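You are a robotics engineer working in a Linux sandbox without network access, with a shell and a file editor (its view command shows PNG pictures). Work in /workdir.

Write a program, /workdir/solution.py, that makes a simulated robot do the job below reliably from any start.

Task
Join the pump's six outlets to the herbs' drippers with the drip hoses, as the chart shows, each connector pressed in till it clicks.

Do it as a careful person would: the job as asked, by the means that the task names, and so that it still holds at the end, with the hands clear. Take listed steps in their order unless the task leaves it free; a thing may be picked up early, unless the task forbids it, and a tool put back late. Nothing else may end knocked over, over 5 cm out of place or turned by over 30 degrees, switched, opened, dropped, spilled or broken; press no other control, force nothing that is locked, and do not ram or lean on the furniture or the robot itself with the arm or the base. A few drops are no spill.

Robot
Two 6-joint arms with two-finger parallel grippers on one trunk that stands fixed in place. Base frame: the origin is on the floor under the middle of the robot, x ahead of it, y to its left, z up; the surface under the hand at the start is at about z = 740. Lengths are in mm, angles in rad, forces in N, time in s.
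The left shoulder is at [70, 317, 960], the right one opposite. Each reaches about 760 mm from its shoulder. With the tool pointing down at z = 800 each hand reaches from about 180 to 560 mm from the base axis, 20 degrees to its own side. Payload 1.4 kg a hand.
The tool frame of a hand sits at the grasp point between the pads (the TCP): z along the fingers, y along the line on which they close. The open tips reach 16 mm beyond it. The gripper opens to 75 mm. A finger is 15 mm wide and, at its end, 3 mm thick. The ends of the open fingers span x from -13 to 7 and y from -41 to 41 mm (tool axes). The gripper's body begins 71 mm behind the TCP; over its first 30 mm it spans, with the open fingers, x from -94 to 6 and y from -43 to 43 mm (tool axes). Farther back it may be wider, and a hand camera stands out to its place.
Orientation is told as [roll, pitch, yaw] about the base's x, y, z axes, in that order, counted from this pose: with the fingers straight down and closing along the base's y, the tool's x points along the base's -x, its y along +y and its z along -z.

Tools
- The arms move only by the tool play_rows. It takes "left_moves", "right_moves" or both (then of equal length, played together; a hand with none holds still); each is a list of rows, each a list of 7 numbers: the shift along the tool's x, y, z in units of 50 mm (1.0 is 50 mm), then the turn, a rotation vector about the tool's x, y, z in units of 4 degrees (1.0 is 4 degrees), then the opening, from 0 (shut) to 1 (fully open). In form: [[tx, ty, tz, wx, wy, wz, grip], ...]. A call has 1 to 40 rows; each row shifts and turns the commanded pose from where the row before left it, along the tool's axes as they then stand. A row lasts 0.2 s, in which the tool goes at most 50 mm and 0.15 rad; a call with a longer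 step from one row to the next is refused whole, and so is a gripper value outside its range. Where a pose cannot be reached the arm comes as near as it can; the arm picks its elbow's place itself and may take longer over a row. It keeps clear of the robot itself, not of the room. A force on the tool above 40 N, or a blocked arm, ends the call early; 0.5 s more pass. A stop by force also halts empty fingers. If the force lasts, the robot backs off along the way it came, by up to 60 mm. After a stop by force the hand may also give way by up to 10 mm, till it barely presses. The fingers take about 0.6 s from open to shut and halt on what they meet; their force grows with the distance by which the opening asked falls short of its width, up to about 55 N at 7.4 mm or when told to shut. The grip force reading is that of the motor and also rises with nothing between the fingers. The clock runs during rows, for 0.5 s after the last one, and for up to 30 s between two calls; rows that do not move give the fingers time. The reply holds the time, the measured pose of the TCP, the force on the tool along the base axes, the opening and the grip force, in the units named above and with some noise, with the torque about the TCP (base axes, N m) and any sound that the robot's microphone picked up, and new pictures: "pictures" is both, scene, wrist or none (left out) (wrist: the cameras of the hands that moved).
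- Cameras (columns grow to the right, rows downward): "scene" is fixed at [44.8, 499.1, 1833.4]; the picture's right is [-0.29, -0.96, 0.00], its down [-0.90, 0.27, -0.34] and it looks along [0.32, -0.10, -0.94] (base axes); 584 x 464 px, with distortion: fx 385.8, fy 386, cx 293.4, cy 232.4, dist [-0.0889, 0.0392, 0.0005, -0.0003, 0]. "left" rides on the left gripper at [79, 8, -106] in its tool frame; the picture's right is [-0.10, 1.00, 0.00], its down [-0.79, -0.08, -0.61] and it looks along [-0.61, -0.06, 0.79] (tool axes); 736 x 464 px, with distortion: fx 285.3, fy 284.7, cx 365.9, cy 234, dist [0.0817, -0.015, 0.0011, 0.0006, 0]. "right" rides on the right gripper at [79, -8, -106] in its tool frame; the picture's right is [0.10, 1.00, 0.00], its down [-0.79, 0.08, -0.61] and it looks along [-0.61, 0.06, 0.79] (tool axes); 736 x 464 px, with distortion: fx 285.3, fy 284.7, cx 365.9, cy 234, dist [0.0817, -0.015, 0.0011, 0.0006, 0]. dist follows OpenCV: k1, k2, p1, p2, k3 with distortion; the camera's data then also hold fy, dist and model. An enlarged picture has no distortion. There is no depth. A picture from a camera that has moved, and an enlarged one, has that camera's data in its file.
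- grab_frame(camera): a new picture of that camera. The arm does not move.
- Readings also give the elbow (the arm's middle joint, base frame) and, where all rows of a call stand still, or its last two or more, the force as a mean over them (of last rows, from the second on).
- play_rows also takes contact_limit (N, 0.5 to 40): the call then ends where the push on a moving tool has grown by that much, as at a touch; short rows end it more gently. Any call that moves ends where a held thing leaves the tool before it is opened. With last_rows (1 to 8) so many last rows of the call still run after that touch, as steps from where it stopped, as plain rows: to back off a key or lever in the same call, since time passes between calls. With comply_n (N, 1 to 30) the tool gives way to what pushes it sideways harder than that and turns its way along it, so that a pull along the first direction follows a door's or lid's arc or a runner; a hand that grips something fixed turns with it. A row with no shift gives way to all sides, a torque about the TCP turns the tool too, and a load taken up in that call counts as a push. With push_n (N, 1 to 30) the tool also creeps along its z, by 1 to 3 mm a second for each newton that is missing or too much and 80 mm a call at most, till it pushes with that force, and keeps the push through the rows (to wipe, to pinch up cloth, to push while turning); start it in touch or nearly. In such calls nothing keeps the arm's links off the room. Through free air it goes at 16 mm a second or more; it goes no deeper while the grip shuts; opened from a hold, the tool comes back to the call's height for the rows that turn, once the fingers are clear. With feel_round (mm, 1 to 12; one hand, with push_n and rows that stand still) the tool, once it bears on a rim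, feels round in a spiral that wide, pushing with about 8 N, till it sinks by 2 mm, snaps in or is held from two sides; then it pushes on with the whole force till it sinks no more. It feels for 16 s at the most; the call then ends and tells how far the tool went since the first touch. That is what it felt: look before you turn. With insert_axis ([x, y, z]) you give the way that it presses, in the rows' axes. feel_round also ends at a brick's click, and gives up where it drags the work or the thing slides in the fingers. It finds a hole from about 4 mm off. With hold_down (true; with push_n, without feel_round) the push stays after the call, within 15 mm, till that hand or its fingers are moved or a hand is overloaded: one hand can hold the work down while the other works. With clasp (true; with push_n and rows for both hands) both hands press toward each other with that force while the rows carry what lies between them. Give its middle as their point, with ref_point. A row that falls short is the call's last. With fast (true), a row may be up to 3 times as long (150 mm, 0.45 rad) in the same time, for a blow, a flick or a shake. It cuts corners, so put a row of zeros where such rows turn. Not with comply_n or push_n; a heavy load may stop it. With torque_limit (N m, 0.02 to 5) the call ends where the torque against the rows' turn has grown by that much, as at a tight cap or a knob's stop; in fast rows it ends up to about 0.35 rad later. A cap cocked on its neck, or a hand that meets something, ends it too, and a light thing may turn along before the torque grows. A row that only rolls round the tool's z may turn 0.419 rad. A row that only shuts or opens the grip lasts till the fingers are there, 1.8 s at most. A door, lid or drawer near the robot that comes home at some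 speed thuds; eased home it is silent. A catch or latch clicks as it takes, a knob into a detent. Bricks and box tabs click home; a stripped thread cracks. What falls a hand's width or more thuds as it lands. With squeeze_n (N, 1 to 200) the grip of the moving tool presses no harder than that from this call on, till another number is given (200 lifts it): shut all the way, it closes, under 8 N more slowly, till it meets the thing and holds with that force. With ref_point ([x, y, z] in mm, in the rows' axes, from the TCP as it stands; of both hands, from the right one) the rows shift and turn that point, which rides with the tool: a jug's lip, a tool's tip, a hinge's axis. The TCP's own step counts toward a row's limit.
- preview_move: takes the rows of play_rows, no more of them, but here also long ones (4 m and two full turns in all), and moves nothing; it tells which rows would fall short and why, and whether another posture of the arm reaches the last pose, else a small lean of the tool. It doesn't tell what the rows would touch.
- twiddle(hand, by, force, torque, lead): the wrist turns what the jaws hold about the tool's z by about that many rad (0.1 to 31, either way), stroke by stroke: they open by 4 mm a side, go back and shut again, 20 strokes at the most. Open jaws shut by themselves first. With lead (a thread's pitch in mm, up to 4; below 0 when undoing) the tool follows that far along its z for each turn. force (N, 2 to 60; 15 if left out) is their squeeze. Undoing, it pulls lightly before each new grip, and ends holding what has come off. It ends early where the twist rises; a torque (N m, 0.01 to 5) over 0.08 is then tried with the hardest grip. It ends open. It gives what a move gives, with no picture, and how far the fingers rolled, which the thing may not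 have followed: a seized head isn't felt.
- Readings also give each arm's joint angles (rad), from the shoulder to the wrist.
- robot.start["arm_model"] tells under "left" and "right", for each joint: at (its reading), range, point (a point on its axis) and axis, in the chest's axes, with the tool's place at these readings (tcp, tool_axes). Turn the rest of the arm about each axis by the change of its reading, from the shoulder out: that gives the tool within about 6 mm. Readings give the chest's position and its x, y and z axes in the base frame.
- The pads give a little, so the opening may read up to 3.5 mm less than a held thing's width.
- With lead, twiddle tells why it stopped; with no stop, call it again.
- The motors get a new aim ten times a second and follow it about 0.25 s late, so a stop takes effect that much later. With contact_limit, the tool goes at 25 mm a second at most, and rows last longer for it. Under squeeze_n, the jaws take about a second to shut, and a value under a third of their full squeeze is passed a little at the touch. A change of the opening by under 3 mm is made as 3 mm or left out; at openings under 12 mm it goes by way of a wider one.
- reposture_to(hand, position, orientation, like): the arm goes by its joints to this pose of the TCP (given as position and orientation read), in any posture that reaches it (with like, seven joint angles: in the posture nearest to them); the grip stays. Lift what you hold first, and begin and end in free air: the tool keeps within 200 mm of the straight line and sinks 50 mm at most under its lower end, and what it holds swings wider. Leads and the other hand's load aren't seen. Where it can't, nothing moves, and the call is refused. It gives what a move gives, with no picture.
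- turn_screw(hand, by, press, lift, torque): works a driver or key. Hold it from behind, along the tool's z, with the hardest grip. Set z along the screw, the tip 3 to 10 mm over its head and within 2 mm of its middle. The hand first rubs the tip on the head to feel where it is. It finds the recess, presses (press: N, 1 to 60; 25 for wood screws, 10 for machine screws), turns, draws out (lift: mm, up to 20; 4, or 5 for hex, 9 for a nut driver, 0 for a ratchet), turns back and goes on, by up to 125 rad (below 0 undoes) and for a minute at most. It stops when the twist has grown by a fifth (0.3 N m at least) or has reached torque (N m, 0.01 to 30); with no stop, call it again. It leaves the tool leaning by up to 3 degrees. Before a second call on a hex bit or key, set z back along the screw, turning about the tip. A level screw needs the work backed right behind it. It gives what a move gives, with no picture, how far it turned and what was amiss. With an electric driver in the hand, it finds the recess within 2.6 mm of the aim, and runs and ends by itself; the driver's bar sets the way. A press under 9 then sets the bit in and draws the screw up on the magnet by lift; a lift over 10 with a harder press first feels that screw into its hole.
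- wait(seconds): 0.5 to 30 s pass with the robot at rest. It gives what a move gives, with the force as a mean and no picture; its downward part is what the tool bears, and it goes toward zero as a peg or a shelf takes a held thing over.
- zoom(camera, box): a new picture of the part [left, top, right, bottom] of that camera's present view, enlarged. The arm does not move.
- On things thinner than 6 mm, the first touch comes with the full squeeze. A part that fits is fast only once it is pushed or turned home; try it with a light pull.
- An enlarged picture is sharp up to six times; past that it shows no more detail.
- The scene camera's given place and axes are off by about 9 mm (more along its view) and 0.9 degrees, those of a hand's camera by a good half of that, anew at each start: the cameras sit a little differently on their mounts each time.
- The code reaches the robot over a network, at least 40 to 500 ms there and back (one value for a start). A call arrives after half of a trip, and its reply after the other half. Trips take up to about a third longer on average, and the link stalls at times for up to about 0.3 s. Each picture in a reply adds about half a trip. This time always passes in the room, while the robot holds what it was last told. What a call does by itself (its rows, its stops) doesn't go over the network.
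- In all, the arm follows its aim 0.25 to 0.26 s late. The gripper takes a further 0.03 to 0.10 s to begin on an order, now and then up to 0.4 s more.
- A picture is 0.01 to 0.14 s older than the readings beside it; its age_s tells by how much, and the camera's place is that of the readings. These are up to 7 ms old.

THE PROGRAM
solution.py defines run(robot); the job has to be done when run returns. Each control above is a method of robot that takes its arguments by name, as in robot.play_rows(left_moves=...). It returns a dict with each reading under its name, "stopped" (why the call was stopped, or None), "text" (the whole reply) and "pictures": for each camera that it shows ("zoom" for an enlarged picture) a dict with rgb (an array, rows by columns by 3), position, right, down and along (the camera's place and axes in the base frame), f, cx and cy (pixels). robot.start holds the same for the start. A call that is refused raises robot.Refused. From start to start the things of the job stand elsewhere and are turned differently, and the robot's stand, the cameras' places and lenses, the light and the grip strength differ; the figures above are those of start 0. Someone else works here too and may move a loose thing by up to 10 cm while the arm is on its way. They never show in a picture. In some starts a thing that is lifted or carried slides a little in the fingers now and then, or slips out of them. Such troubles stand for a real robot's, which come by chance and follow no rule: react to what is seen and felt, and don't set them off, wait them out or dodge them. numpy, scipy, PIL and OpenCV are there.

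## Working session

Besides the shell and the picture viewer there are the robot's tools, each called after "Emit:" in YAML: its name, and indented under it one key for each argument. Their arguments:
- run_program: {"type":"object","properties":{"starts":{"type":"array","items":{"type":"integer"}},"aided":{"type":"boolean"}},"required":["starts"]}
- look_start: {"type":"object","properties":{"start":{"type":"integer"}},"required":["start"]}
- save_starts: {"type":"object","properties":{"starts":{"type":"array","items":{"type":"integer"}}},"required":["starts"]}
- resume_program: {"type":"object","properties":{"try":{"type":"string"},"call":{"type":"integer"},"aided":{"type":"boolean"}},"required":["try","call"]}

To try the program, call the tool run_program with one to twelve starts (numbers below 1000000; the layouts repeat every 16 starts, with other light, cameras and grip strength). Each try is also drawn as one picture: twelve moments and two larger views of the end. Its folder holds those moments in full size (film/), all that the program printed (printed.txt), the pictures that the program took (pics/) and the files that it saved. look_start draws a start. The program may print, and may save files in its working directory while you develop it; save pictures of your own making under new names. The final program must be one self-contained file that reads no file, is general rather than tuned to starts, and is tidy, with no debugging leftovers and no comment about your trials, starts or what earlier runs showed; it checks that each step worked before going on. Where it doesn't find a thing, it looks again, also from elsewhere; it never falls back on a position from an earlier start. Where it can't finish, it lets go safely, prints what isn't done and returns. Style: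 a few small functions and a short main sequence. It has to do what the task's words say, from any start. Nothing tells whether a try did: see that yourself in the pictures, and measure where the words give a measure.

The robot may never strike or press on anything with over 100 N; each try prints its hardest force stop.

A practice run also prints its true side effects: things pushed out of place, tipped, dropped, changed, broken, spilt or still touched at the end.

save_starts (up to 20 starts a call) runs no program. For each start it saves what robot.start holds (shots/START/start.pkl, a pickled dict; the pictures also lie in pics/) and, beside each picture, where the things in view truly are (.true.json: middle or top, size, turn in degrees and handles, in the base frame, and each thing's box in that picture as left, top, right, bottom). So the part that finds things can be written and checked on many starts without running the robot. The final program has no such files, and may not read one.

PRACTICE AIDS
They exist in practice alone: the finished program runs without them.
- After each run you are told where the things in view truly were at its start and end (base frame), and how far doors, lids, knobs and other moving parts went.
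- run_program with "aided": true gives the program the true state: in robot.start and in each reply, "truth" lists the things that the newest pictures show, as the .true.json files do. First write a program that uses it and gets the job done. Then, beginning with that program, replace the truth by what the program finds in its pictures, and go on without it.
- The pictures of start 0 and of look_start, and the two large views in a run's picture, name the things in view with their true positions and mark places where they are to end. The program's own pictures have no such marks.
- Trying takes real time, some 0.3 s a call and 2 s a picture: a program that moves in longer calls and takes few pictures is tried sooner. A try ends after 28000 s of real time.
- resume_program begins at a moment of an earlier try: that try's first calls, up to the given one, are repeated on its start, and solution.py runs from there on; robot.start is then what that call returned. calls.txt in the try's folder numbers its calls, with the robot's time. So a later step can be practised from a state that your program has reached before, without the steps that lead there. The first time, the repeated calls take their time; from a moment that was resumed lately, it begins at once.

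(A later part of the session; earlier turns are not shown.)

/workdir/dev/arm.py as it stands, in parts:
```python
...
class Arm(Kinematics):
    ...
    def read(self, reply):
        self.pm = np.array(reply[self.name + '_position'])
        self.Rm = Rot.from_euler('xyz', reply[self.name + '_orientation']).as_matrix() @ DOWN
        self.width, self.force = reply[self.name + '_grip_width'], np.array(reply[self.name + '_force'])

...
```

View /workdir/tmp/m.jpg

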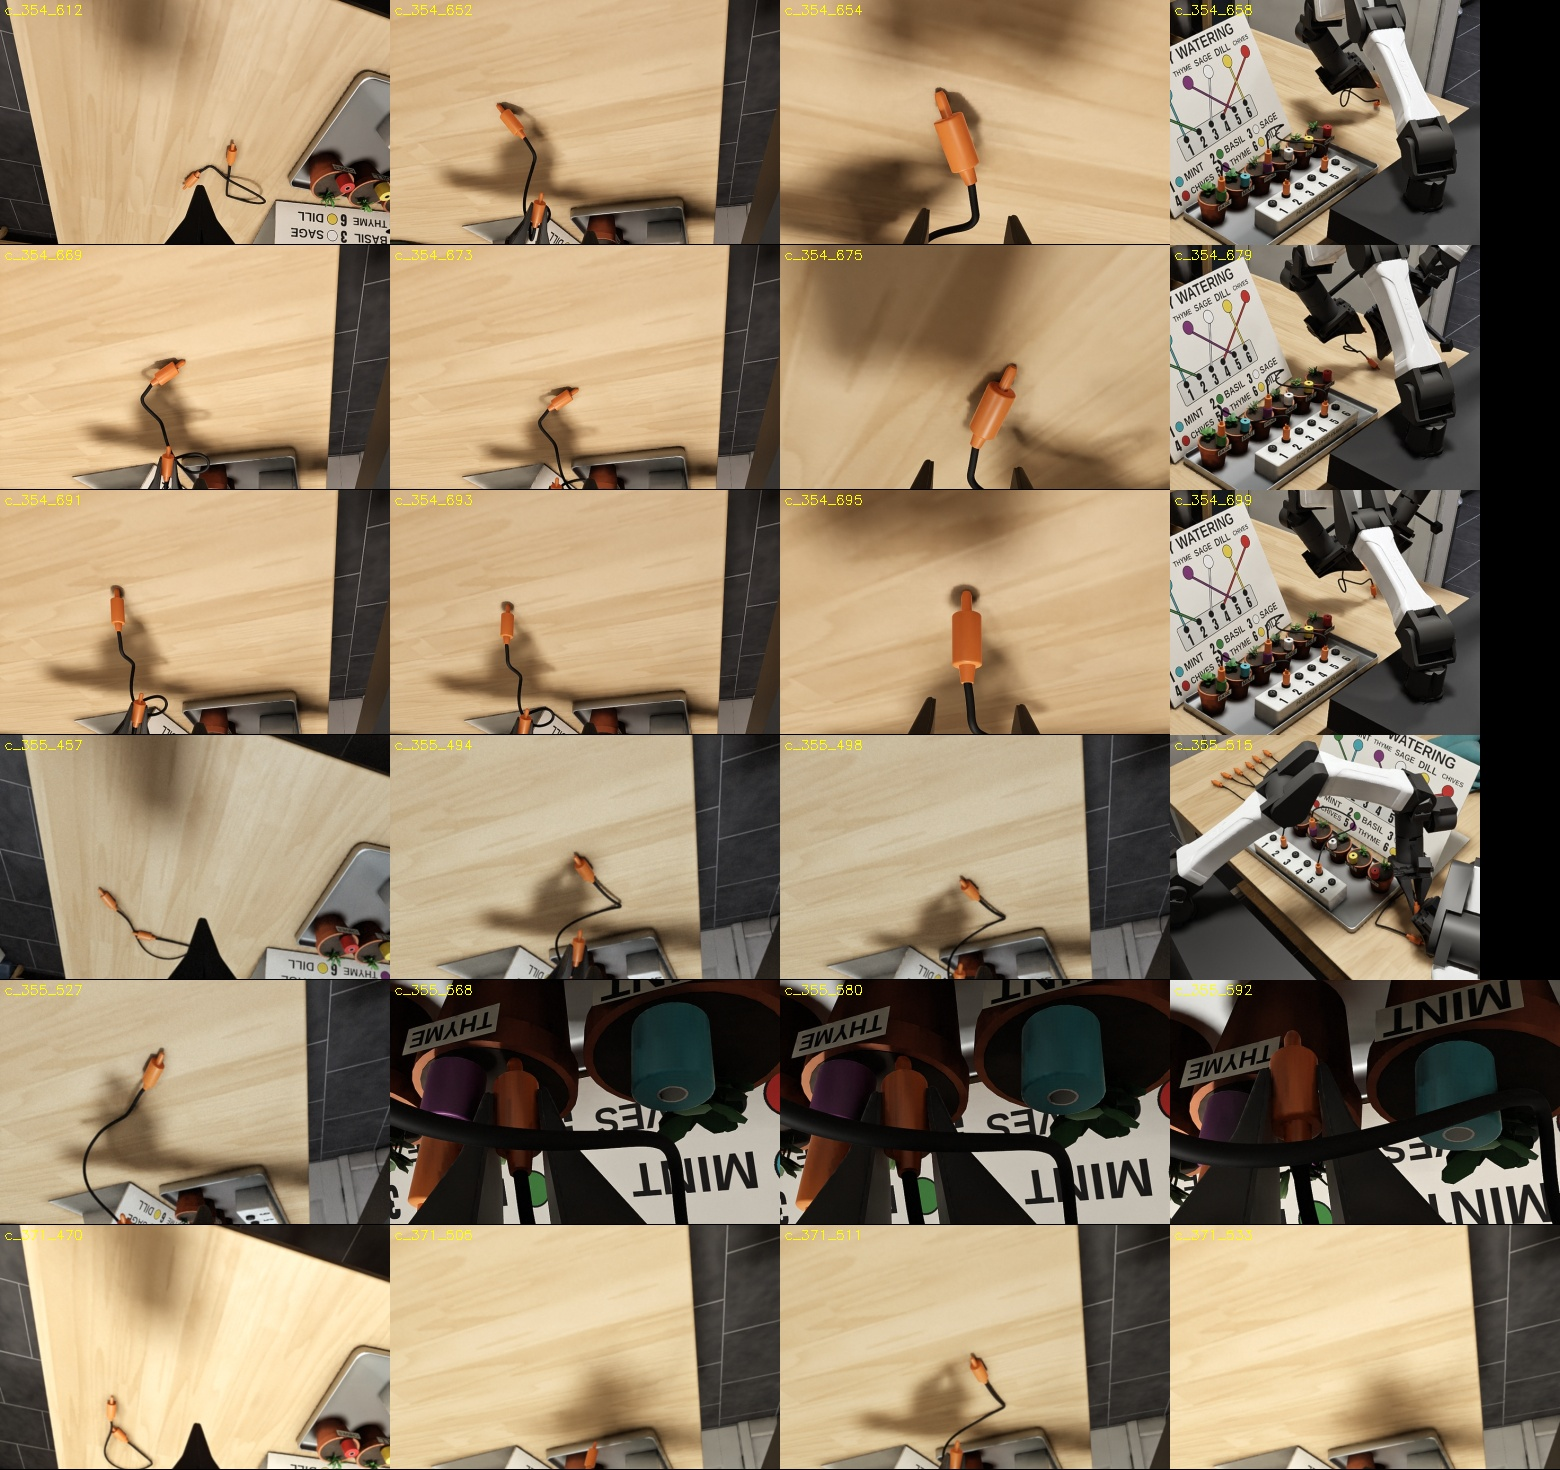

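```bash
cd /workdir; cat fl.sh; awk '{ if (match($0,/^\[[0-9]+\]/)) n=substr($0,2,RLENGTH-2)+0; if (n>=488 && n<=568) print }' runs/052_start355/log.txt | sed 's/array//g; s/  */ /g' | cut -c1-175 | head -90
```

```text
#!/bin/bash
# fl.sh run hand from to : compact cmd z, reading, force, width
grep -a "^\[[0-9]*\] $2 " /workdir/runs/$1/log.txt | awk -F'[][]' -v a=$3 -v b=$4 '$2>=a && $2<=b {split($4,c," "); split($6,e," "); split($10,f," "); printf "%d: c%.0f p(%.1f %.1f %.1f) F(%.0f %.0f %.0f)%s%s\n",$2,c[3],c[1]+e[1],c[2]+e[2],c[3]+e[3],f[1],f[2],f[3],$11,$12}' | sed "s/'stops so far[^']*'//; s/(the readings.*//; s/  */ /g" | paste - - -
[488] L t 778.5 4 cmd [ 398.2 -88.3 1070. ] err [-0.1 -0.4 -0.8] [0.1 0.2 0.1] F [ 5. -3.3 2.2] w 12.6 
[489] L t 779.6 2 cmd [ 370. -49.1 1070. ] err [ 0.7 -0.4 -1.2] [0.3 0. 0.2] F [ 2.9 -1.9 1.9] w 12.6 
[490] landing (([ 325. , -179.08, 740. ]), 55) True
[491] L t 789.1 40 cmd [ 317.5 -185.4 951.3] err [-0.2 -0.4 0.8] [ 0.1 -0.2 -0.2] F [ 1.7 -2.6 1. ] w 12.6 
[492] L t 793.5 19 cmd [ 350.8 -142.2 860. ] err [ 0.4 -1.3 0.4] [ 0.1 -0.3 -0.2] F [ 1.1 -0.6 1. ] w 12.6 
[493] L t 795.4 6 cmd [393.8 -80.8 845. ] err [ 1.4 -0.4 -0.8] [ 0.2 -0.4 -0.2] F [-1.5 -0.4 0.9] w 12.6 
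[494] seen (([ 385.49, -132.53, 746.77]), ([ 0.16, -0.99, 0.01])) 0.0 []
[495] L t 796.8 2 cmd [408.2 -60.3 855. ] err [ 1. -0.8 -1. ] [ 0.2 -0.2 -0.1] F [-1.1 1.2 -0.5] w 12.6 
[496] seen (([ 396.79, -114.02, 743.74]), ([ 0.28, -0.96, 0.01])) 0.0 []
[497] L t 798.2 2 cmd [422.5 -39.8 865. ] err [ 0.4 -0.7 -1.6] [ 0.2 -0.1 0. ] F [-2.5 1.4 -0.4] w 12.6 
[498] seen (([405.28, -91.07, 741.65]), ([ 0.22, -0.98, 0.01])) 0.0 []
[499] R t 800.8 8 cmd [ 409.8 -111.5 822.6] err [ 1.8 -0.8 0.5] [ 0.2 -0.5 -0.1] F [-3.6 -1.2 0.5] w 25.8 
[500] fit [405.22 -51.34 745.91] [ 0.21 -0.98 -0.07] moved [-0.06 39.72 4.26] 0.96
[501] R t 802.1 2 cmd [409.5 -71.8 774.9] err [ 1.4 -2.9 3.3] [ 0.2 -0. -0.4] F [-0.8 -7.6 4.3] w 25.8 
[502] fit [405.14 -38.52 747.09] [ 0.24 -0.97 -0.08] moved [-0.08 12.83 1.18] 0.97
[503] R t 803.7 3 cmd [410.3 -58.8 766.1] err [ 2.1 -6.9 0.6] [-1. -0.1 -1.1] F [-1.4 -8.6 2.8] w 20.1 
[504] R t 805.6 6 cmd [410.3 -58.8 766.1] err [ 2.1 -6.8 0.7] [-1. -0.1 -1.1] F [ 0.8 -8.8 2.2] w 20.1 
[505] R t 807.5 6 cmd [409.2 -55.4 765.7] err [ 2.2 -8.6 0.8] [-1.1 -0. -1. ] F [ 0.7 -9.8 3.3] w 20.1 
[506] R t 809.3 6 cmd [408.6 -52.8 765.5] err [ 2. -9.5 0.6] [-1.4 0. -1.1] F [ 2. -10.6 1.9] w 20.1 
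[507] R t 810.4 2 cmd [408.6 -52.8 762.9] err [ 2.6 -8.6 1.6] [-1.3 -0.1 -1. ] F [ 1.3 -10.4 5.3] w 20.1 
[508] R t 811.5 2 cmd [408.6 -52.8 760.3] err [ 3. -6.7 2.2] [-0.8 -0.1 -0.9] F [ 2.8 -8.8 6. ] w 20.1 
[509] R t 812.9 4 cmd [410.3 -58.8 764.5] err [ 2.9 -4.5 -0.1] [-0.7 -0.2 -0.9] F [ 4.2 -5. 1.6] w 20.1 
[510] fit [411.04 -35.51 750.78] [ 0.21 -0.96 -0.2 ] moved [5.9 3.01 3.69] 0.32
[510] fit [401.01 -42.15 741.95] [ 0.24 -0.97 -0.08] moved [-4.13 -3.63 -5.14] 0.0
[510] fit [399.34 -38.71 751.89] [ 0.24 -0.97 -0.08] moved [-5.8 -0.19 4.79] 0.0
[511] fit [406.45 -4.22 742.57] [ 0.31 -0.94 -0.17] moved [ 1.31 34.3 -4.52] 0.56
[512] R t 817.8 18 cmd [413. -24.1 764.5] err [ -1. -35.7 -1.1] [-2. 0.5 -4. ] F [ 0.5 -12.4 2.8] w 20.1 
[513] R t 819.7 6 cmd [413. -24.1 764.5] err [ -1.1 -35.7 -1.1] [-2. 0.5 -4. ] F [ 1.2 -11.7 3.3] w 20.1 
[514] R t 820.5 6 cmd [413.5 -6.3 765. ] err [ -1.6 -53.5 -1.6] [-2. 0.5 -4. ] F [ -0.9 -11.5 4. ] w 20.1 ['right hand out of reach, approached as far as the arm can: row 1 (r
[514] TROUBLE the right hand fell short advance>take_second_end>pick_pin>settle>play
[516] L t 821.8 4 cmd [ 422.5 -39.8 1000. ] err [ -8.5 33.7 -109.8] [18.4 12. -0.1] F [ 0.8 8.7 -11.8] w 12.6 ['left hand out of reach, approached as far as the arm can: row 2
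[517] R t 822.9 2 cmd [411.9 -59.8 763.4] err [ 0.8 13.6 7.4] [4.3 0.2 0.8] F [ 2.8 -10.4 10.5] w 26.2 
[518] R t 824.6 5 cmd [418.8 -84. 846.6] err [ -1.8 -11.4 -11. ] [-3.3 -0.2 0.6] F [ 1.7 -6.9 -10.3] w 25.8 
[519] R t 829.6 22 cmd [ 326. -346.8 1060. ] err [ 4. 0.5 -9.7] [ 2.1 -0.5 1.4] F [-0.5 0.8 -1.6] w 25.8 
[520] R t 832.7 12 cmd [ 304.4 -316.3 970. ] err [ 1.8 1.5 -7.5] [ 1.8 -0.3 0.6] F [ 1.7 -1.7 0.6] w 0.0 
[521] L t 834.6 6 cmd [ 414. -6.1 1070. ] err [ 5.2 4.9 29.8] [-12.4 -1. 1.2] F [ 0.7 -0.2 -0.6] w 12.6 
[522] L t 835.6 2 cmd [ 370. -49.1 1070. ] err [ 4.3 4.4 37.6] [-12.3 -0.7 1. ] F [ 3.2 -1.5 2.3] w 12.6 
[523] landing (([ 385. , -199.08, 740. ]), 65) False
[524] L t 845.2 40 cmd [ 374. -153. 879.1] err [ 9.9 -34.5 65. ] [-12.1 -0.8 1. ] F [ 3.8 -4.8 0.1] w 12.6 
[525] L t 852.1 31 cmd [ 404. -158.3 860. ] err [ 9.1 -37.5 65.8] [-12.3 -1.1 0.6] F [-1.6 2.6 -0.1] w 12.6 
[526] L t 854.0 6 cmd [435.7 -90.3 845. ] err [ 10. -41.8 52.3] [-12.3 -0.9 0.7] F [ 4.7 -2.9 -1.2] w 12.6 
[527] seen (([ 396.7 , -191.87, 747.01]), ([-0.7 , -0.7 , -0.11])) 0.0 []
[528] R t 856.1 6 cmd [ 381.9 -206.6 828. ] err [ 0.9 6.9 -2.4] [ 1.7 -0.5 0.9] F [-1.1 0.5 1.1] w 25.8 
[529] fit [ 394.75 -170.98 752.4 ] [-0.72 -0.66 -0.23] moved [-1.95 20.89 5.39] 0.92
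[530] R t 857.5 2 cmd [ 379.3 -185.1 781.4] err [ 1. 7.6 -1.5] [ 1.4 -0.3 0.8] F [-0.2 0.4 1.9] w 25.8 
[531] fit [ 390.95 -165.91 752.18] [-0.72 -0.65 -0.25] moved [-3.8 5.07 -0.22] 0.88
[532] R t 859.1 3 cmd [ 375.5 -180. 771.2] err [ 1.1 7.5 -1.4] [ 1.5 -0.3 1.1] F [-0.1 -1. 1.4] w 20.1 
[533] R t 860.9 6 cmd [ 375.5 -180. 771.2] err [ 1. 7.6 -1.9] [ 1.5 -0.2 0.7] F [0.4 0.3 0.5] w 20.1 
[534] R t 862.8 6 cmd [ 375. -183.8 772.1] err [ 1. 7.8 -2.5] [ 1.4 -0.2 0.5] F [ 0.2 -0.3 0.1] w 20.1 
[535] R t 864.7 6 cmd [ 374.7 -185.8 772.9] err [ 0.6 7.8 -2.5] [ 1.4 -0.3 0.4] F [ 1.8 1.4 -0.6] w 20.1 
[536] R t 865.7 2 cmd [ 374.7 -185.8 770.3] err [ 0.8 7.7 -2.1] [ 1.4 -0.3 0.4] F [ 0.5 0.1 -0.5] w 20.1 
[537] R t 866.8 2 cmd [ 374.7 -185.8 767.7] err [ 0.7 7.7 -1. ] [ 1.4 -0.3 0.4] F [-1.6 -0.7 5.8] w 20.1 
[538] R t 868.1 3 cmd [ 375.5 -180. 768.7] err [-0.3 4.3 -1.9] [ 0.8 -0.1 0.4] F [-3.1 -3.2 6.8] w 20.1 
[539] fit [ 389.96 -163.06 752.19] [-0.72 -0.65 -0.26] moved [-0.99 2.85 0.01] 0.87
[540] R t 869.4 2 cmd [ 374.4 -177.1 768.7] err [ 0.5 2.1 -1.8] [ 0.1 -0.3 0.4] F [-1.9 -4. 8.9] w 20.1 
[541] R t 871.3 6 cmd [ 374.4 -177.1 768.7] err [ 0.5 2.1 -1.8] [ 0.1 -0.3 0.4] F [-2.7 -3.8 8.3] w 20.1 
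[542] R t 873.2 6 cmd [ 374.2 -178.1 769.6] err [ 0.7 2.7 -2.3] [ 0.2 -0.5 0.5] F [-0.5 -1.8 5.1] w 20.1 
[543] R t 875.0 6 cmd [ 374. -179. 770.3] err [ 0.5 5.8 -2.1] [ 1.1 -0.4 0.8] F [-0.7 0.1 -0.2] w 20.1 
[544] R t 876.1 2 cmd [ 374. -179. 770.3] err [ 0.7 6.7 -1.6] [ 1.1 -0.2 0.9] F [ 2.3 0.9 -0.6] w 12.6 
[545] R t 877.7 2 cmd [ 374. -179. 770.3] err [ 0.6 7.1 -2.1] [ 1.3 -0.3 1. ] F [-0.6 -0.8 0. ] w 15.6 
[546] R t 878.8 2 cmd [ 371.5 -179.8 768.7] err [ 1.6 7.3 -1.4] [ 1.4 -0.4 0.8] F [ 0.2 -1.3 4. ] w 15.6 
[547] R t 880.6 6 cmd [ 371.5 -179.8 768.7] err [ 1.5 7.3 -1.4] [ 1.4 -0.4 0.8] F [-0.4 -0.5 2.8] w 15.6 
[548] R t 882.5 6 cmd [ 370.7 -183.4 769.4] err [ 0.9 7.8 -2.1] [ 1.4 -0.4 0.7] F [ 0.7 0.8 -0.7] w 15.6 
[549] R t 884.4 6 cmd [ 370.6 -185.5 770.1] err [ 0.6 7.2 -2.1] [ 1.3 -0.3 0.7] F [-0.6 0.1 -0.1] w 15.6 
[550] R t 885.7 2 cmd [ 370.6 -185.5 770.1] err [ 0.5 7.4 -2.2] [ 1.3 -0.3 0.7] F [ 0.2 -0.1 -0.1] w 9.2 
[551] R t 888.5 11 cmd [ 377.4 -174.4 765.7] err [-0.6 6.4 0. ] [ 1.2 -0.1 0.8] F [-6.7 -3.5 16.7] w 9.2 
[551] clasp pin (([-3.63, -5.52, 18.34]), ([ 0.95, 0.01, -0.31]))
[552] R t 889.8 2 cmd [ 377.4 -174.4 765.7] err [0.8 6.5 0.5] [ 1.3 -0.3 0.4] F [-2.6 -3. 11. ] w 3.4 
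[553] R t 891.1 3 cmd [ 377.4 -174.4 805.7] err [-2.2 4.2 -3.5] [1.1 0.3 0.4] F [ 0.8 -0.7 -2.8] w 3.4 
[554] R t 892.1 2 cmd [ 354.4 -193.7 805.7] err [-0.2 4.9 -3.4] [1.3 0. 0.5] F [ 1.5 1.5 -0.5] w 3.4 
[555] L t 900.8 40 cmd [375.2 -92.7 944.6] err [ 6.2 -20.2 46.8] [-12. -0. 1.] F [-1.1 0.8 -1.2] w 12.6 
[556] L t 903.5 10 cmd [374.4 -88.7 980. ] err [ 4.5 -11.4 43.7] [-11.7 -0.1 0.8] F [ 2.9 -2.7 0.9] w 12.6 
[557] L t 905.2 5 cmd [374.4 -18.7 980. ] err [ 5.1 -13.7 30.3] [-11.8 -0.5 0.8] F [ 3.2 -3.7 1.2] w 12.6 
[557] R t 905.2 5 cmd [ 354.4 -193.7 930. ] err [ 0.8 2.6 -3.6] [ 1.4 -0.2 0.5] F [ 0.1 0.3 -2.1] w 3.4 
[558] L t 908.7 14 cmd [420.4 385.9 960. ] err [ 1.8 -28. -50.8] [-11.9 -0.7 0.5] F [-3.4 -0.5 -0.4] w 12.6 
[558] R t 908.7 14 cmd [451.1 179.7 933.5] err [-1.1 2.3 7.3] [ 1.2 -0.6 0. ] F [-3. -2.6 0.4] w 3.4 
[559] L t 910.2 4 cmd [418.6 385.5 872.8] err [ 2.8 -43.8 -46.3] [-11.9 -0.8 0.4] F [0.3 1.3 0.3] w 12.6 
[560] held (([ 3.68, 0.21, 25.03]), ([ 0.29, -0.01, 0.96])) 0.7522895277089856
[560] socket [420.39 385.91 815. ] [ 2.21 -2.25 -0.05] 0.5302346279490083
[561] L t 911.8 3 cmd [417.1 386.3 858. ] err [ 3.5 -45.1 -38.2] [-12.3 -0.9 0.7] F [-4. 4.6 24.1] w 12.6 
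[562] held (([ 3.22, 0.27, 24.18]), ([ 0.28, -0.01, 0.96])) 0.6494998820171004
[562] socket [420.39 385.91 815. ] [-0.38 -2.32 -0.02] 0.30448410270972043
[563] L t 917.3 22 cmd [431.5 381.8 853. ] err [ -8. -41.4 -35.8] [-10.7 1.8 1.5] F [-7.7 5. 32.8] w 12.9 
[564] L t 918.5 3 cmd [417.2 386.2 857.2] err [ 6.1 -44.6 -37.4] [-12.2 -1.3 0.9] F [-3.3 3.9 25.3] w 12.9 
[565] held (([ 3.63, 0.37, 23.85]), ([ 0.28, -0.01, 0.96])) 0.7618500286497486
[565] socket [420.39 385.91 815. ] [-0.54 -2.1 -0.02] 0.36390268493516736
[566] L t 926.8 36 cmd [440.5 378.9 852.6] err [-13.7 -38.7 -34.6] [-9.7 3.3 1.7] F [-9.1 6.2 32.3] w 12.9 
[567] L t 928.3 4 cmd [417.6 386. 856.9] err [ 8. -44. -37.1] [-12. -1.8 0.9] F [-4.3 2.9 25.2] w 12.9 
[568] held (([ 4.06, 0.07, 23.8 ]), ([ 0.28, -0.01, 0.96])) 0.7539027943758934
[568] socket [420.39 385.91 815. ] [-0.62 -2.05 -0.02] 0.3790030212120798
```

```bash
cd /workdir; cat > dev/t53.py <<'E'
import re,glob,sys
import numpy as np
A=[]
for f in sorted(sum((glob.glob(f'runs/{r}_start*/log.txt') for r in sys.argv[1:]),[])):
    s=f.split('/')[1]; bad={'L':[], 'R':[]}
    for l in open(f,errors='ignore'):
        m=re.match(r'\[(\d+)\] ([LR]) t \S+ (\d+) cmd \[([^\]]*)\] err \[([^\]]*)\] \[([^\]]*)\] F \[([^\]]*)\] w (\S+) (.*)',l)
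        if not m: continue
        e,a,F=(np.linalg.norm(np.array(m[k].split(),float)) for k in (5,6,7))
        if 'out of reach' in m[9] or 'stopped' in m[9]: continue
        A.append((e,a,F))
        if F<6 and (e>8 or a>2.5): bad[m[2]].append((int(m[1]),round(e),round(a,1)))
    for h in bad:
        if bad[h]: print(s,h,len(bad[h]),bad[h][:4],bad[h][-1])
A=np.array(A)
for lo,hi in ((0,3),(3,5),(5,6),(6,8),(8,12),(12,20)):
    B=A[(A[:,2]>=lo)&(A[:,2]<hi)]; print(lo,hi,len(B),np.percentile(B[:,0],[50,90,95]).round(1),np.percentile(B[:,1],[50,90,95]).round(1))
E
python3 dev/t53.py 051 052 | cut -c1-170
```

```text
051_start227 L 29 [(868, 9, np.float64(1.9)), (955, 10, np.float64(2.3)), (1082, 8, np.float64(3.0)), (1085, 17, np.float64(2.7))] (1173, 9, np.float64(1.0))
051_start227 R 55 [(1034, 10, np.float64(2.2)), (1078, 18, np.float64(4.6)), (1079, 12, np.float64(6.4)), (1080, 13, np.float64(8.5))] (1191, 28, np.float64(5.8))
051_start257 L 1 [(981, 8, np.float64(1.5))] (981, 8, np.float64(1.5))
051_start258 L 5 [(1044, 18, np.float64(5.3)), (2396, 8, np.float64(1.9)), (2397, 10, np.float64(2.2)), (2398, 12, np.float64(2.5))] (2399, 8, np.float64(1.6))
051_start258 R 4 [(825, 9, np.float64(2.1)), (830, 8, np.float64(1.5)), (831, 8, np.float64(1.7)), (882, 8, np.float64(1.6))] (882, 8, np.float64(1.6))
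051_start259 L 1 [(997, 8, np.float64(1.8))] (997, 8, np.float64(1.8))
051_start264 L 1 [(956, 8, np.float64(1.6))] (956, 8, np.float64(1.6))
051_start264 R 2 [(915, 8, np.float64(1.2)), (930, 9, np.float64(1.4))] (930, 9, np.float64(1.4))
051_start268 L 1 [(778, 9, np.float64(2.1))] (778, 9, np.float64(2.1))
051_start269 L 1 [(672, 12, np.float64(2.7))] (672, 12, np.float64(2.7))
051_start274 L 2 [(390, 11, np.float64(2.0)), (664, 9, np.float64(1.7))] (664, 9, np.float64(1.7))
051_start274 R 33 [(615, 9, np.float64(2.8)), (616, 10, np.float64(3.8)), (622, 11, np.float64(2.8)), (669, 8, np.float64(2.7))] (808, 8, np.float64(2.0))
051_start275 L 23 [(922, 9, np.float64(1.8)), (1018, 10, np.float64(2.1)), (1109, 12, np.float64(1.8)), (1110, 12, np.float64(1.8))] (1164, 10, np.float64(1.6))
052_start291 L 3 [(93, 8, np.float64(2.0)), (188, 9, np.float64(2.1)), (336, 14, np.float64(2.6))] (336, 14, np.float64(2.6))
052_start306 L 3 [(91, 8, np.float64(1.7)), (104, 10, np.float64(2.1)), (310, 10, np.float64(1.7))] (310, 10, np.float64(1.7))
052_start307 L 8 [(92, 9, np.float64(2.3)), (183, 11, np.float64(2.5)), (554, 9, np.float64(2.4)), (555, 9, np.float64(2.6))] (586, 9, np.float64(2.3))
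052_start307 R 23 [(551, 10, np.float64(2.7)), (552, 11, np.float64(2.9)), (553, 12, np.float64(2.9)), (561, 15, np.float64(3.0))] (586, 9, np.float64(2.7))
052_start322 L 1 [(103, 9, np.float64(1.8))] (103, 9, np.float64(1.8))
052_start323 L 10 [(92, 8, np.float64(1.9)), (173, 10, np.float64(2.5)), (504, 32, np.float64(13.6)), (505, 37, np.float64(13.6))] (531, 67, np.float64(12.8))
052_start323 R 1 [(501, 13, np.float64(2.4))] (501, 13, np.float64(2.4))
052_start338 L 1 [(106, 9, np.float64(2.1))] (106, 9, np.float64(2.1))
052_start339 L 21 [(92, 9, np.float64(1.9)), (173, 11, np.float64(2.3)), (542, 28, np.float64(12.9)), (589, 12, np.float64(1.7))] (616, 11, np.float64(1.1))
052_start339 R 33 [(540, 10, np.float64(3.0)), (541, 19, np.float64(5.0)), (546, 18, np.float64(4.7)), (547, 19, np.float64(4.6))] (663, 9, np.float64(1.7))
052_start354 L 1 [(688, 8, np.float64(1.4))] (688, 8, np.float64(1.4))
052_start355 L 128 [(92, 9, np.float64(2.1)), (175, 10, np.float64(2.2)), (521, 31, np.float64(12.5)), (522, 38, np.float64(12.4))] (946, 16, np.float64(1.5))
052_start355 R 6 [(519, 11, np.float64(2.6)), (534, 8, np.float64(1.5)), (535, 8, np.float64(1.5)), (536, 8, np.float64(1.5))] (2283, 9, np.float64(1.9))
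052_start371 L 150 [(93, 9, np.float64(1.9)), (172, 9, np.float64(2.0)), (531, 34, np.float64(11.4)), (532, 41, np.float64(11.3))] (918, 9, np.float64(1.1))
0 3 18755 [1.5 2.9 3.7] [0.3 0.5 0.6]
3 5 5120 [1.7 3.6 4.8] [0.3 0.6 0.9]
5 6 1345 [1.9 4.2 6.1] [0.3 0.8 1.2]
6 8 1372 [ 2.1  6.4 11.6] [0.4 1.4 2.5]
8 12 1304 [ 7.2 22.7 23.3] [1.5 5.4 5.6]
12 20 1084 [11.5 16.4 18.5] [2.3 3.4 3.9]
```

```bash
cd /workdir; cat > dev/t54.py <<'E'
import re,glob,sys
import numpy as np
np.set_printoptions(precision=0,suppress=True,linewidth=200)
def nums(s): return np.array([float(x) for x in re.findall(r'-?\d+\.?\d*(?:e-?\d+)?',s)])
D=[]
for f in sorted(sum((glob.glob(f'runs/{r}_start*/log.txt') for r in sys.argv[1:]),[])):
    L=open(f,errors='ignore').read().split('\n'); s=f.split('/')[1]
    for i,l in enumerate(L):
        if '] landing' not in l: continue
        seen=None; fits=[]; F=0; lp=None; nl=0; res='?'
        for m in L[i+1:i+200]:
            mm=re.match(r'\[(\d+)\] ([LR]) t \S+ (\d+) cmd \[([^\]]*)\] err \[([^\]]*)\] \[([^\]]*)\] F \[([^\]]*)\]',m)
            if mm:
                if mm[2]=='L' and not fits: lp=nums(mm[4])+nums(mm[5])
                if mm[2]=='R' and seen is not None and len(fits)<3: F=max(F,np.linalg.norm(nums(mm[7])[:2]))
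            if '] seen' in m: seen=nums(m.split('seen')[1])[:6]; nl+=1
            if '] fit' in m and seen is not None and nums(m)[-1]>0.4: fits.append(nums(m.split('fit')[1])[:6])
            if 'clasp pin' in m: res='got'; break
            if 'TROUBLE' in m: res=m.split('TROUBLE')[1][:18]; break
        if fits:
            d=lambda c: (c[:2]-lp[:2])@c[3:5]/np.linalg.norm(c[3:5])
            D.append((d(fits[min(1,len(fits)-1)]),d(fits[0]),d(seen),np.linalg.norm((fits[0][:2]-lp[:2])),lp[2]-740,F,100*fits[min(1,len(fits)-1)][5],nl,s,l.split()[0],res))
D.sort(key=lambda d:d[0])
for d in D[:34]: print(np.array(d[:8]),*d[8:])
A=np.array([d[:8] for d in D]); print(len(A)); print(np.percentile(A,[10,50,90],axis=0)); print('seen-close',np.percentile(A[:,2]-A[:,0],[5,25,50,75,95]))
print('contacts',[(round(d[0]),round(d[5]),d[8][9:]) for d in D if d[5]>6.5])
E
python3 dev/t54.py 051 052 | cut -c1-600
```

```text
[-22.  -4.  37.  20. 125.  15.  -9.   3.] 052_start323 [478]  a connector is no
[-13.   4.  41.  38. 124.  12.  -6.   3.] 052_start371 [505]  a connector is no
[ -8.   3.  40.  15. 125.  12.  -7.   3.] 052_start307 [523]  a connector is no
[ -6.   7.  45.  21. 123.  11.  -8.   3.] 052_start355 [490]  the right hand fe
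[ -4.   9.  43.  39. 124.   9.  -8.   3.] 052_start339 [498]  the right hand fe
[  3.  15.  52.  37. 121.  10.  -5.   3.] 051_start275 [1064] got
[ 24.  27.  41.  84. 124.   4.   4.   3.] 051_start256 [533] got
[ 28.  29.  43.  32. 122.   5.  22.   3.] 051_start258 [810] got
[ 28.  29.  61.  49. 122.   3. -50.   3.] 052_start354 [665]  the right hand fe
[ 29.  29.  46.  54. 127.   4.  -1.   3.] 051_start274 [264] got
[ 35.  37.  39.  37. 124.   2.  32.   3.] 051_start258 [768] got
[ 39.  37.  52.  58. 126.   4.  -0.   3.] 052_start370 [226] got
[ 40.  41.  55.  73. 125.   5.  -1.   3.] 052_start338 [391] got
[ 42.  39.  37.  79. 125.   4.  11.   3.] 051_start258 [952] got
[ 42.  44.  67.  51. 104.   3. -12.   1.] 051_start275 [769] got
[ 45.  46.  60.  62. 126.   4.  -1.   3.] 052_start290 [222] got
[ 45.  46.  64.  71. 124.   4.  -2.   3.] 051_start242 [432] got
[ 46.  49.  65.  50. 158.   5. -19.   1.] 052_start323 [506] got
[ 47.  51.  84.  61. 105.   3.  -6.   1.] 051_start259 [1056] got
[ 48.  50.  73.  56. 105.   5.  -5.   1.] 051_start227 [209] got
[ 48.  48.  70.  71. 113.   3.   0.   2.] 051_start227 [2061]  a connector is no
[ 49.  52.  73.  57. 103.   4.  -5.   1.] 051_start275 [230] got
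[ 51.  53.  78.  62. 106.   2. -45.   1.] 051_start258 [657]  the second end do
[ 52.  56.  76.  63. 103.   3. -66.   1.] 052_start354 [648]  the second end do
[ 52.  54.  74.  60. 105.   4.  -4.   1.] 051_start227 [78] got
[ 53.  55.  74.  61. 104.   4.  -4.   1.] 051_start259 [79] got
[ 54.  56.  77.  61. 104.   5.  -3.   1.] 052_start371 [240] got
[ 54.  56.  80.  59. 105.   2.  -3.   1.] 051_start275 [566] got
[ 54.  48.  55.  77. 124.   4. -18.   3.] 051_start275 [1206] got
[ 54.  56.  71.  65. 126.   3.  -1.   3.] 051_start274 [109] got
[ 54.  56.  77.  60. 104.   3.  -4.   1.] 051_start227 [377] got
[ 55.  57.  73.  61. 105.   2.  -4.   1.] 052_start355 [242] got
[ 55.  58.  77.  63. 105.   4.  -3.   1.] 052_start323 [241] got
[ 55.  56.  76.  60. 105.   4.  -4.   1.] 052_start307 [1240] got
180
[[ 47.  48.  62.  60. 104.   2. -43.   1.]
 [ 92.  95. 113. 115. 106.   4.  -7.   1.]
 [147. 150. 164. 158. 125.   9.   1.   3.]]
seen-close [-5.  9. 18. 23. 38.]
contacts [(-22, 15, '323'), (-13, 12, '371'), (-8, 12, '307'), (-6, 11, '355'), (-4, 9, '339'), (3, 10, '275'), (57, 7, '371'), (64, 8, '371'), (82, 9, '339'), (93, 8, '323'), (93, 8, '339'), (99, 9, '338'), (100, 11, '242'), (101, 7, '259'), (105, 7, '323'), (106, 7, '338'), (109, 11, '306'), (112, 10, '258'), (113, 8, '227'), (114, 10, '290'), (115, 7, '256'), (123, 7, '264'), (123, 7, '260'), (123, 14, '242'), (128, 12, '338'), (129, 8, '354'), (134, 7, '269'), (135, 8, '322'), (138, 11, '269'), (140, 8, '269'), (140, 7, '290'), (142, 10, '291'), (142, 8, '258'), (145, 9, '264'), (147, 10, 
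```

```bash
cd /workdir; cat dev/tray.py; grep -n "def " dev/con.py dev/vis.py; sed -n '/^def has_changed/,/^$/p;/^def litter(/,/^$/p;/^def find_lying/,/^$/p' dev/con.py dev/vis.py; cat dev/t14.py dev/res.py dev/ed.py
```

```text
# ---- Seeing the planter and the chart

def find_pump(view):
    """Rough pose of the planter from the row of six dark outlets."""
    xs, ys = np.arange(140, 520), np.arange(40, 620)
    grey = blur(np.log(view.sample(plane((0, 0, TABLE + 56), *np.eye(3)[:2], xs, ys)).max(2) + 10), 1.5)
    r = np.hypot(*np.mgrid[-15:16, -15:16])
    spot = cv2.erode(grey, np.uint8(np.abs(r - 14) < 0.6)) - cv2.dilate(grey, np.uint8(r < 5))
    spot = cv2.dilate(np.clip(spot, 0, 0.4) + 0.05 * spot, np.ones((3, 3)))
    best = -np.inf, None, None
    for yaw in np.radians(np.arange(-30, 31, 1.5)):
        for size in np.arange(0.88, 1.13, 0.03):
            steps = np.int32(np.round(size * SOCKETS[:6] @ rv(yaw * UP).T))
            score = sum(np.roll(spot, -step[:2], (0, 1)) for step in steps) / 6
            i, j = np.unravel_index(score.argmax(), score.shape)
            if score[i, j] > best[0]:
                best = score[i, j], view.pos + ([xs[i], ys[j], TABLE + 56] - view.pos) / size, rv(yaw * UP)
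    return best[1:]


def top_patch(view, P, R, n, step, hidden=None):
    """The plane through P as seen from above, n steps to each side, and which of it shows."""
    span = np.arange(-n, n + 1) * step
    grid = plane(P, R[:, 0], R[:, 1], span, span)
    hidden = np.zeros(view.rgb.shape[:2]) if hidden is None else hidden
    return np.log(view.sample(grid) + 12), 1 - view.sample(grid, np.float32(hidden), 1)


def correlate(patch, seen, model, disc):
    """Correlation of the model with the patch at each place, over what shows of both."""
    def total(a, b):
        return cv2.matchTemplate(np.float32(seen * a), np.float32(disc * b), cv2.TM_CCORR).astype(float)
    count, joint, own, other = total(1, 1) + 1e-3, 0, 0, 0
    for a, b in zip(cv2.split(patch - patch.mean()), cv2.split(model - model.mean())):
        sa, sb = total(a, 1), total(1, b)
        joint += total(a, b) - sa * sb / count
        own += total(a * a, 1) - sa * sa / count
        other += total(1, b * b) - sb * sb / count
    return joint / np.sqrt(np.maximum((own + 1e-3 * count) * other, 1e-3)) * np.minimum(1, 1.6 * count / disc.sum())


def summit(score):
    """Place of the map's peak, counted from its middle, and its height."""
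    def peak(a):
        return np.clip((a[0] - a[2]) / min(2 * (a[0] + a[2] - 2 * a[1]), -1e-9), -1, 1) - len(score) // 2
    i, j = np.add(np.unravel_index(score[1:-1, 1:-1].argmax(), np.subtract(score.shape, 2)), 1)
    return np.array([i + peak(score[i - 1:i + 2, j]), j + peak(score[i, j - 1:j + 2]), 0]), score[i, j]


def socket_scores(view, P, R, reach, hidden=None):
    """Map of how well a socket's mouth matches at the places round P, and the map's step."""
    pixel = 1 / view.scale(P)
    step = max(0.12, pixel / 3, reach / 100)
    n = int(6.5 / step)
    patch, seen = top_patch(view, P, R, n + int(reach / step) + 1, step, hidden)
    r = np.hypot(*np.mgrid[-n:n + 1, -n:n + 1]) * step
    models = [blur(np.where(r < 2.9, 0, np.where(r < 3.65, 1, surround)), 0.9 * pixel / step) for surround in (0.15, 0.85)]
    return np.max([correlate(patch.mean(2), seen, model, r < 6.5) for model in models], 0), step


def find_socket(view, P, R, reach, hidden=None):
    """Middle of the socket's mouth near P, and how well it matches."""
    score, step = socket_scores(view, P, R, reach, hidden)
    place, score = summit(score)
    return P + step * R @ place, score


def best_shift(view, places, R):
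    """The shift of the whole planter at which most of its mouths show."""
    shifts = np.mgrid[-15:16, -15:16, -15:16].reshape(3, -1).T
    votes = 0
    for P in places:
        score, step = socket_scores(view, P, R, 30)
        score = np.pad(cv2.dilate(np.clip(score - 0.4, 0, 1) ** 2, np.ones((int(2 / step) | 1,) * 2)), 1)
        sight = R.T @ (P - view.pos)
        seeming = (sight + shifts) * sight[2] / (sight[2] + shifts[:, 2:]) - sight
        i, j, _ = np.clip(np.int32(seeming / step + len(score) / 2), 0, len(score) - 1).T
        votes = votes + score[i, j]
    return R @ shifts[votes.argmax()]


def fit_planter(view, p, R):
    """Refine the planter's pose on the mouths in view; also gives the sockets that agree."""
    def places(x):
        return p + x[:3] + SOCKETS @ (rv(x[3:] / 200) @ R).T

    def miss(x):
        return np.cross(places(x) - view.pos, rays)[seen]
    x = np.r_[best_shift(view, places(np.zeros(6)), R), 0, 0, 0]
    for reach in (4, 2):
        marks = [find_socket(view, P, rv(x[3:] / 200) @ R, reach) for P in places(x)]
        seen = np.nonzero([score > 0.55 for _, score in marks])[0]
        rays = np.array([unit(P - view.pos) for P, _ in marks])
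        for scale in (1, 0.3):
            x = least_squares(lambda x: np.r_[miss(x).ravel(), x[:3] / 100, x[3:] / 30], x, loss='cauchy', f_scale=scale).x
    view.dbg = marks, seen, np.linalg.norm(miss(x), axis=1)  #D
    return p + x[:3], rv(x[3:] / 200) @ R, seen[np.linalg.norm(miss(x), axis=1) < 1]


def legend_dots(view, p, R):
    """Colours of the dots beside the numbers 1 to 6 in the chart's legend, and how clearly they show."""
    slope = R @ [np.sin(0.61), 0, np.cos(0.61)]
    chart = view.sample(plane(p + R @ [168, 0, -56], slope, R[:, 1], np.arange(110, -30, -1), np.arange(340, -300, -1)))
    ring = np.float32(np.abs(np.hypot(*np.mgrid[-15:16, -15:16]) - 14) < 1)
    paper, tinge = (cv2.filter2D(image, -1, ring / ring.sum()) for image in (chart.min(2), np.ptp(chart, axis=2)))
    chart = blur(chart, 3)
    dot = np.sqrt(np.maximum((blur(np.ptp(chart, axis=2), 3) - tinge) * paper, 0)) / 255
    best, layout = (-1, None), np.array([(i, j, 0) for i in (-15.5, 15.5) for j in (-128, 0, 128)])
    for turn, size in product(np.radians(np.arange(-9, 10, 1.5)), np.arange(0.88, 1.13, 0.03)):
        steps = np.int32(np.round(size * layout @ rv(turn * UP)))[:, :2]
        score = np.sort([np.roll(dot, -step, (0, 1)) for step in steps], 0)[1:3].mean(0)[40:-40, 160:-160]
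        if score.max() > best[0]:
            best = score.max(), chart[tuple((steps + np.unravel_index(score.argmax(), score.shape) + [40, 160]).T)]
            view.dbg = chart, steps + np.unravel_index(score.argmax(), score.shape) + [40, 160]  #D
    return best


def dripper_colours(view, p, R):
    rim = 6.3 * np.array([toward(a) for a in range(0, 360, 15)])
    return np.median(view.sample(p + (SOCKETS[6:, None] + rim) @ R.T), 1)


def read_chart(view, p, R, drippers):
    """Pairs (outlet, dripper) from the left pot to the right one; none where the chart is not clear."""
    def hue(rgb): return (rgb - rgb.mean(1, keepdims=True)) / (rgb.max(1, keepdims=True) + 10)
    score, dots = legend_dots(view, p, R)
    unlike = np.linalg.norm(hue(drippers)[:, None] - hue(dots), axis=2)
    pots, outlets = linear_sum_assignment(unlike)
    LOG('chart', score, unlike[pots, outlets], outlets)  #D
    return list(zip(outlets, pots + 6)) if score > 0.12 and unlike[pots, outlets].max() < 0.25 else []


def chart_corner(view, P, R, reach):
    """Where near P the chart's right front corner stands on the table; None if it does not show."""
    span = np.arange(-reach - 20, reach + 21)
    rgb = view.sample(plane(P, R[:, 0], R[:, 1], span, span), outside=128) + 1
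    tinge, lit = (rgb[..., 0] - rgb[..., 2]) / np.sqrt(rgb[..., 0]), rgb[..., 0] > 0.14 * np.percentile(rgb[..., 0], 75)
    grey = np.float32(lit * np.clip(4 - 5 * tinge / max(np.median(tinge[:reach, :reach]), 1), 0, 1))
    corner = np.full((41, 41), -1 / 800, np.float32)
    corner[:10], corner[10:20, 20:], corner[20:, 20:] = 0, -1 / 300, 1 / 441
    place, score = summit(cv2.matchTemplate(grey, corner, cv2.TM_CCORR))
    LOG('corner', P, place, score); RING(view, P + R @ place, UP)  #D
    return P + R @ place if score > 0.6 else None
dev/con.py:5:def orangeness(rgb, tint):
dev/con.py:14:def silhouette(view, face, axis):
dev/con.py:26:def edges(view, mask, reach):
dev/con.py:52:def clearance(eye, rays, face, axis):
dev/con.py:65:def align(view, face, axis, reach):
dev/con.py:80:def fit_connector(view, face, axis, prior, gripped=False):
dev/con.py:82:    def misfit(x):
dev/con.py:110:def find_fingertips(view, p, R, wood):
dev/con.py:125:def lying(face, axis):
dev/con.py:130:def near(face, axis, mm, rad):
dev/con.py:135:def hose_behind(view, face, axis):
dev/con.py:141:def fit_patch(view, P, halvings):
dev/con.py:156:def find_lying(view, where):
dev/con.py:171:def runs_under(view, face, axis, corner, R):
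dev/con.py:186:def litter(view, P, radius, own=None):
dev/con.py:197:def litter_at_pin(view, face, axis):
dev/con.py:201:def has_changed(before, view, face, axis):
dev/vis.py:8:    def __init__(self, pic, shift=0.0, tint=1.0):
dev/vis.py:18:    def orange(self):
dev/vis.py:21:    def scale(self, P):
dev/vis.py:25:    def project(self, P):
dev/vis.py:35:    def rays(self, uv):
dev/vis.py:42:    def on_table(self, rays, height):
dev/vis.py:46:    def sample(self, P, image=None, outside=0.0):
dev/vis.py:52:def blur(image, sigma):
dev/vis.py:56:def plane(origin, u, v, us, vs):
def find_lying(view, where):
    """Connectors that lie on this part of the table, as (front face, axis)."""
    fits, found = [], []
    label = cv2.connectedComponents(np.uint8(view.orange > 0.72))[1]
    for k in np.nonzero(np.bincount(label.ravel())[1:] > 40)[0] + 1:
        rays = view.rays(np.argwhere(label == k)[:, ::-1])
        if rays[:, 2].max() < -0.3 and where(view.on_table(rays, 7).mean(0)):
            fits += fit_patch(view, view.on_table(rays, 7), 1)
    for face, axis, score in sorted(fits, key=lambda fit: -fit[2]):
        is_new = all(np.linalg.norm(face - f - 12 * (axis - a)) > 11 for f, a in found)
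        if is_new and score + 0.35 * hose_behind(view, face, axis) > 0.78:
            found.append((face, axis))
    return found

def litter(view, P, radius, own=None):
    """The share of the table round P that is hidden or covered, other than by the given connector."""
    red = view.rgb[..., 0]
    covered = np.float32((red < 0.36 * np.percentile(red[::8, ::8], 75)) | (view.orange > 0.8))
    if own:
        covered *= 1 - cv2.dilate(silhouette(view, *own), np.ones((int(4 * view.scale(P)) | 1,) * 2))
    span = np.linspace(-radius, radius, 41)
    disc = np.hypot(*np.meshgrid(span, span)) < radius
    return view.sample(plane(P - 4 * UP, *np.eye(3)[:2], span, span), covered, 1)[disc].mean()

def has_changed(before, view, face, axis):
    """Whether this connector shows in only one of two pictures from one place."""
    return np.mean(np.abs(before.orange - view.orange)[silhouette(view, face, axis) > 0] > 0.3) > 0.45

import os; os.environ['PARTS']='arm vis con tray sk job dbg'
exec(open('/workdir/dev/off.py').read())
import pickle
def setup(s,run='027'):
    st=pickle.load(open(f'/workdir/shots/{s%16}/start.pkl','rb'))
    class Rb: start=st
    hs=[]
    for n in('left','right'):
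        a=Arm.__new__(Arm); _init(a,Rb,n); hs.append(a)
    d=pickle.load(open(f'/workdir/runs/{run}_start{s}/state.pkl','rb'))
    pl=Planter.__new__(Planter); pl.__dict__=d['planter']
    for h in hs: h.offset,h.tint=d[h.name]
    return hs[0],hs[1],pl
if __name__=='__main__':
    L,R,pl=setup(9)
    print(L.L,L.w,L.r0,L.base,L.lo,L.hi,L.crank)
    for p in ([407.6,129.5,856.5],[418.6,151.9,864]):
        p=np.array(p);Ro=ori(64,35); W=p+Ro@L.w
        print(pl.room(p,Ro),(W-pl.origin)@pl.flat,np.degrees(L.ik(p,Ro)))
import sys,pickle,base64
# res.py RUN body.py : build solution.py that resumes with the state of RUN
st=base64.b64encode(open(f'/workdir/runs/{sys.argv[1]}/state.pkl','rb').read()).decode()
open('/workdir/tmp/res_head.py','w').write(f'''

def revive(robot, lheld=None, rheld=None):
    import pickle, base64
    d = pickle.loads(base64.b64decode("{st}"))
    left, right = Arm(robot, 'left'), Arm(robot, 'right')
    planter = Planter.__new__(Planter); planter.__dict__ = d['planter']; planter.clicked = set()
    for h in (left, right): h.offset, h.tint = d[h.name]
    if lheld: left.held, left.part, left.g = (np.array(lheld[:3]), unit(lheld[3:])), 'rear', 0
    if rheld: right.held, right.part, right.g = (np.array(rheld[:3]), unit(rheld[3:])), 'pin', 0
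    return right, left, planter
''')
import os; os.system(f'cd /workdir; ./mk.sh dev/job.py tmp/res_head.py {sys.argv[2]}')
import re
def sub(f,a,b,n=1):
    f=f'/workdir/dev/{f}.py'; s=open(f).read(); assert a in s,(f,a); open(f,'w').write(s.replace(a,b) if n==0 else s.replace(a,b,n))
def fn(f,name,new):
    f=f'/workdir/dev/{f}.py'; s=open(f).read()
    i=re.search(r'^(def|class) '+name+r'[(:]',s,re.M).start(); j=re.search(r'\n\n\n|\Z',s[i:]).start()+i
    open(f,'w').write(s[:i]+new.strip('\n')+s[j:]+('' if j<len(s) else '\n') if new else s[:i]+s[j+3:])
```

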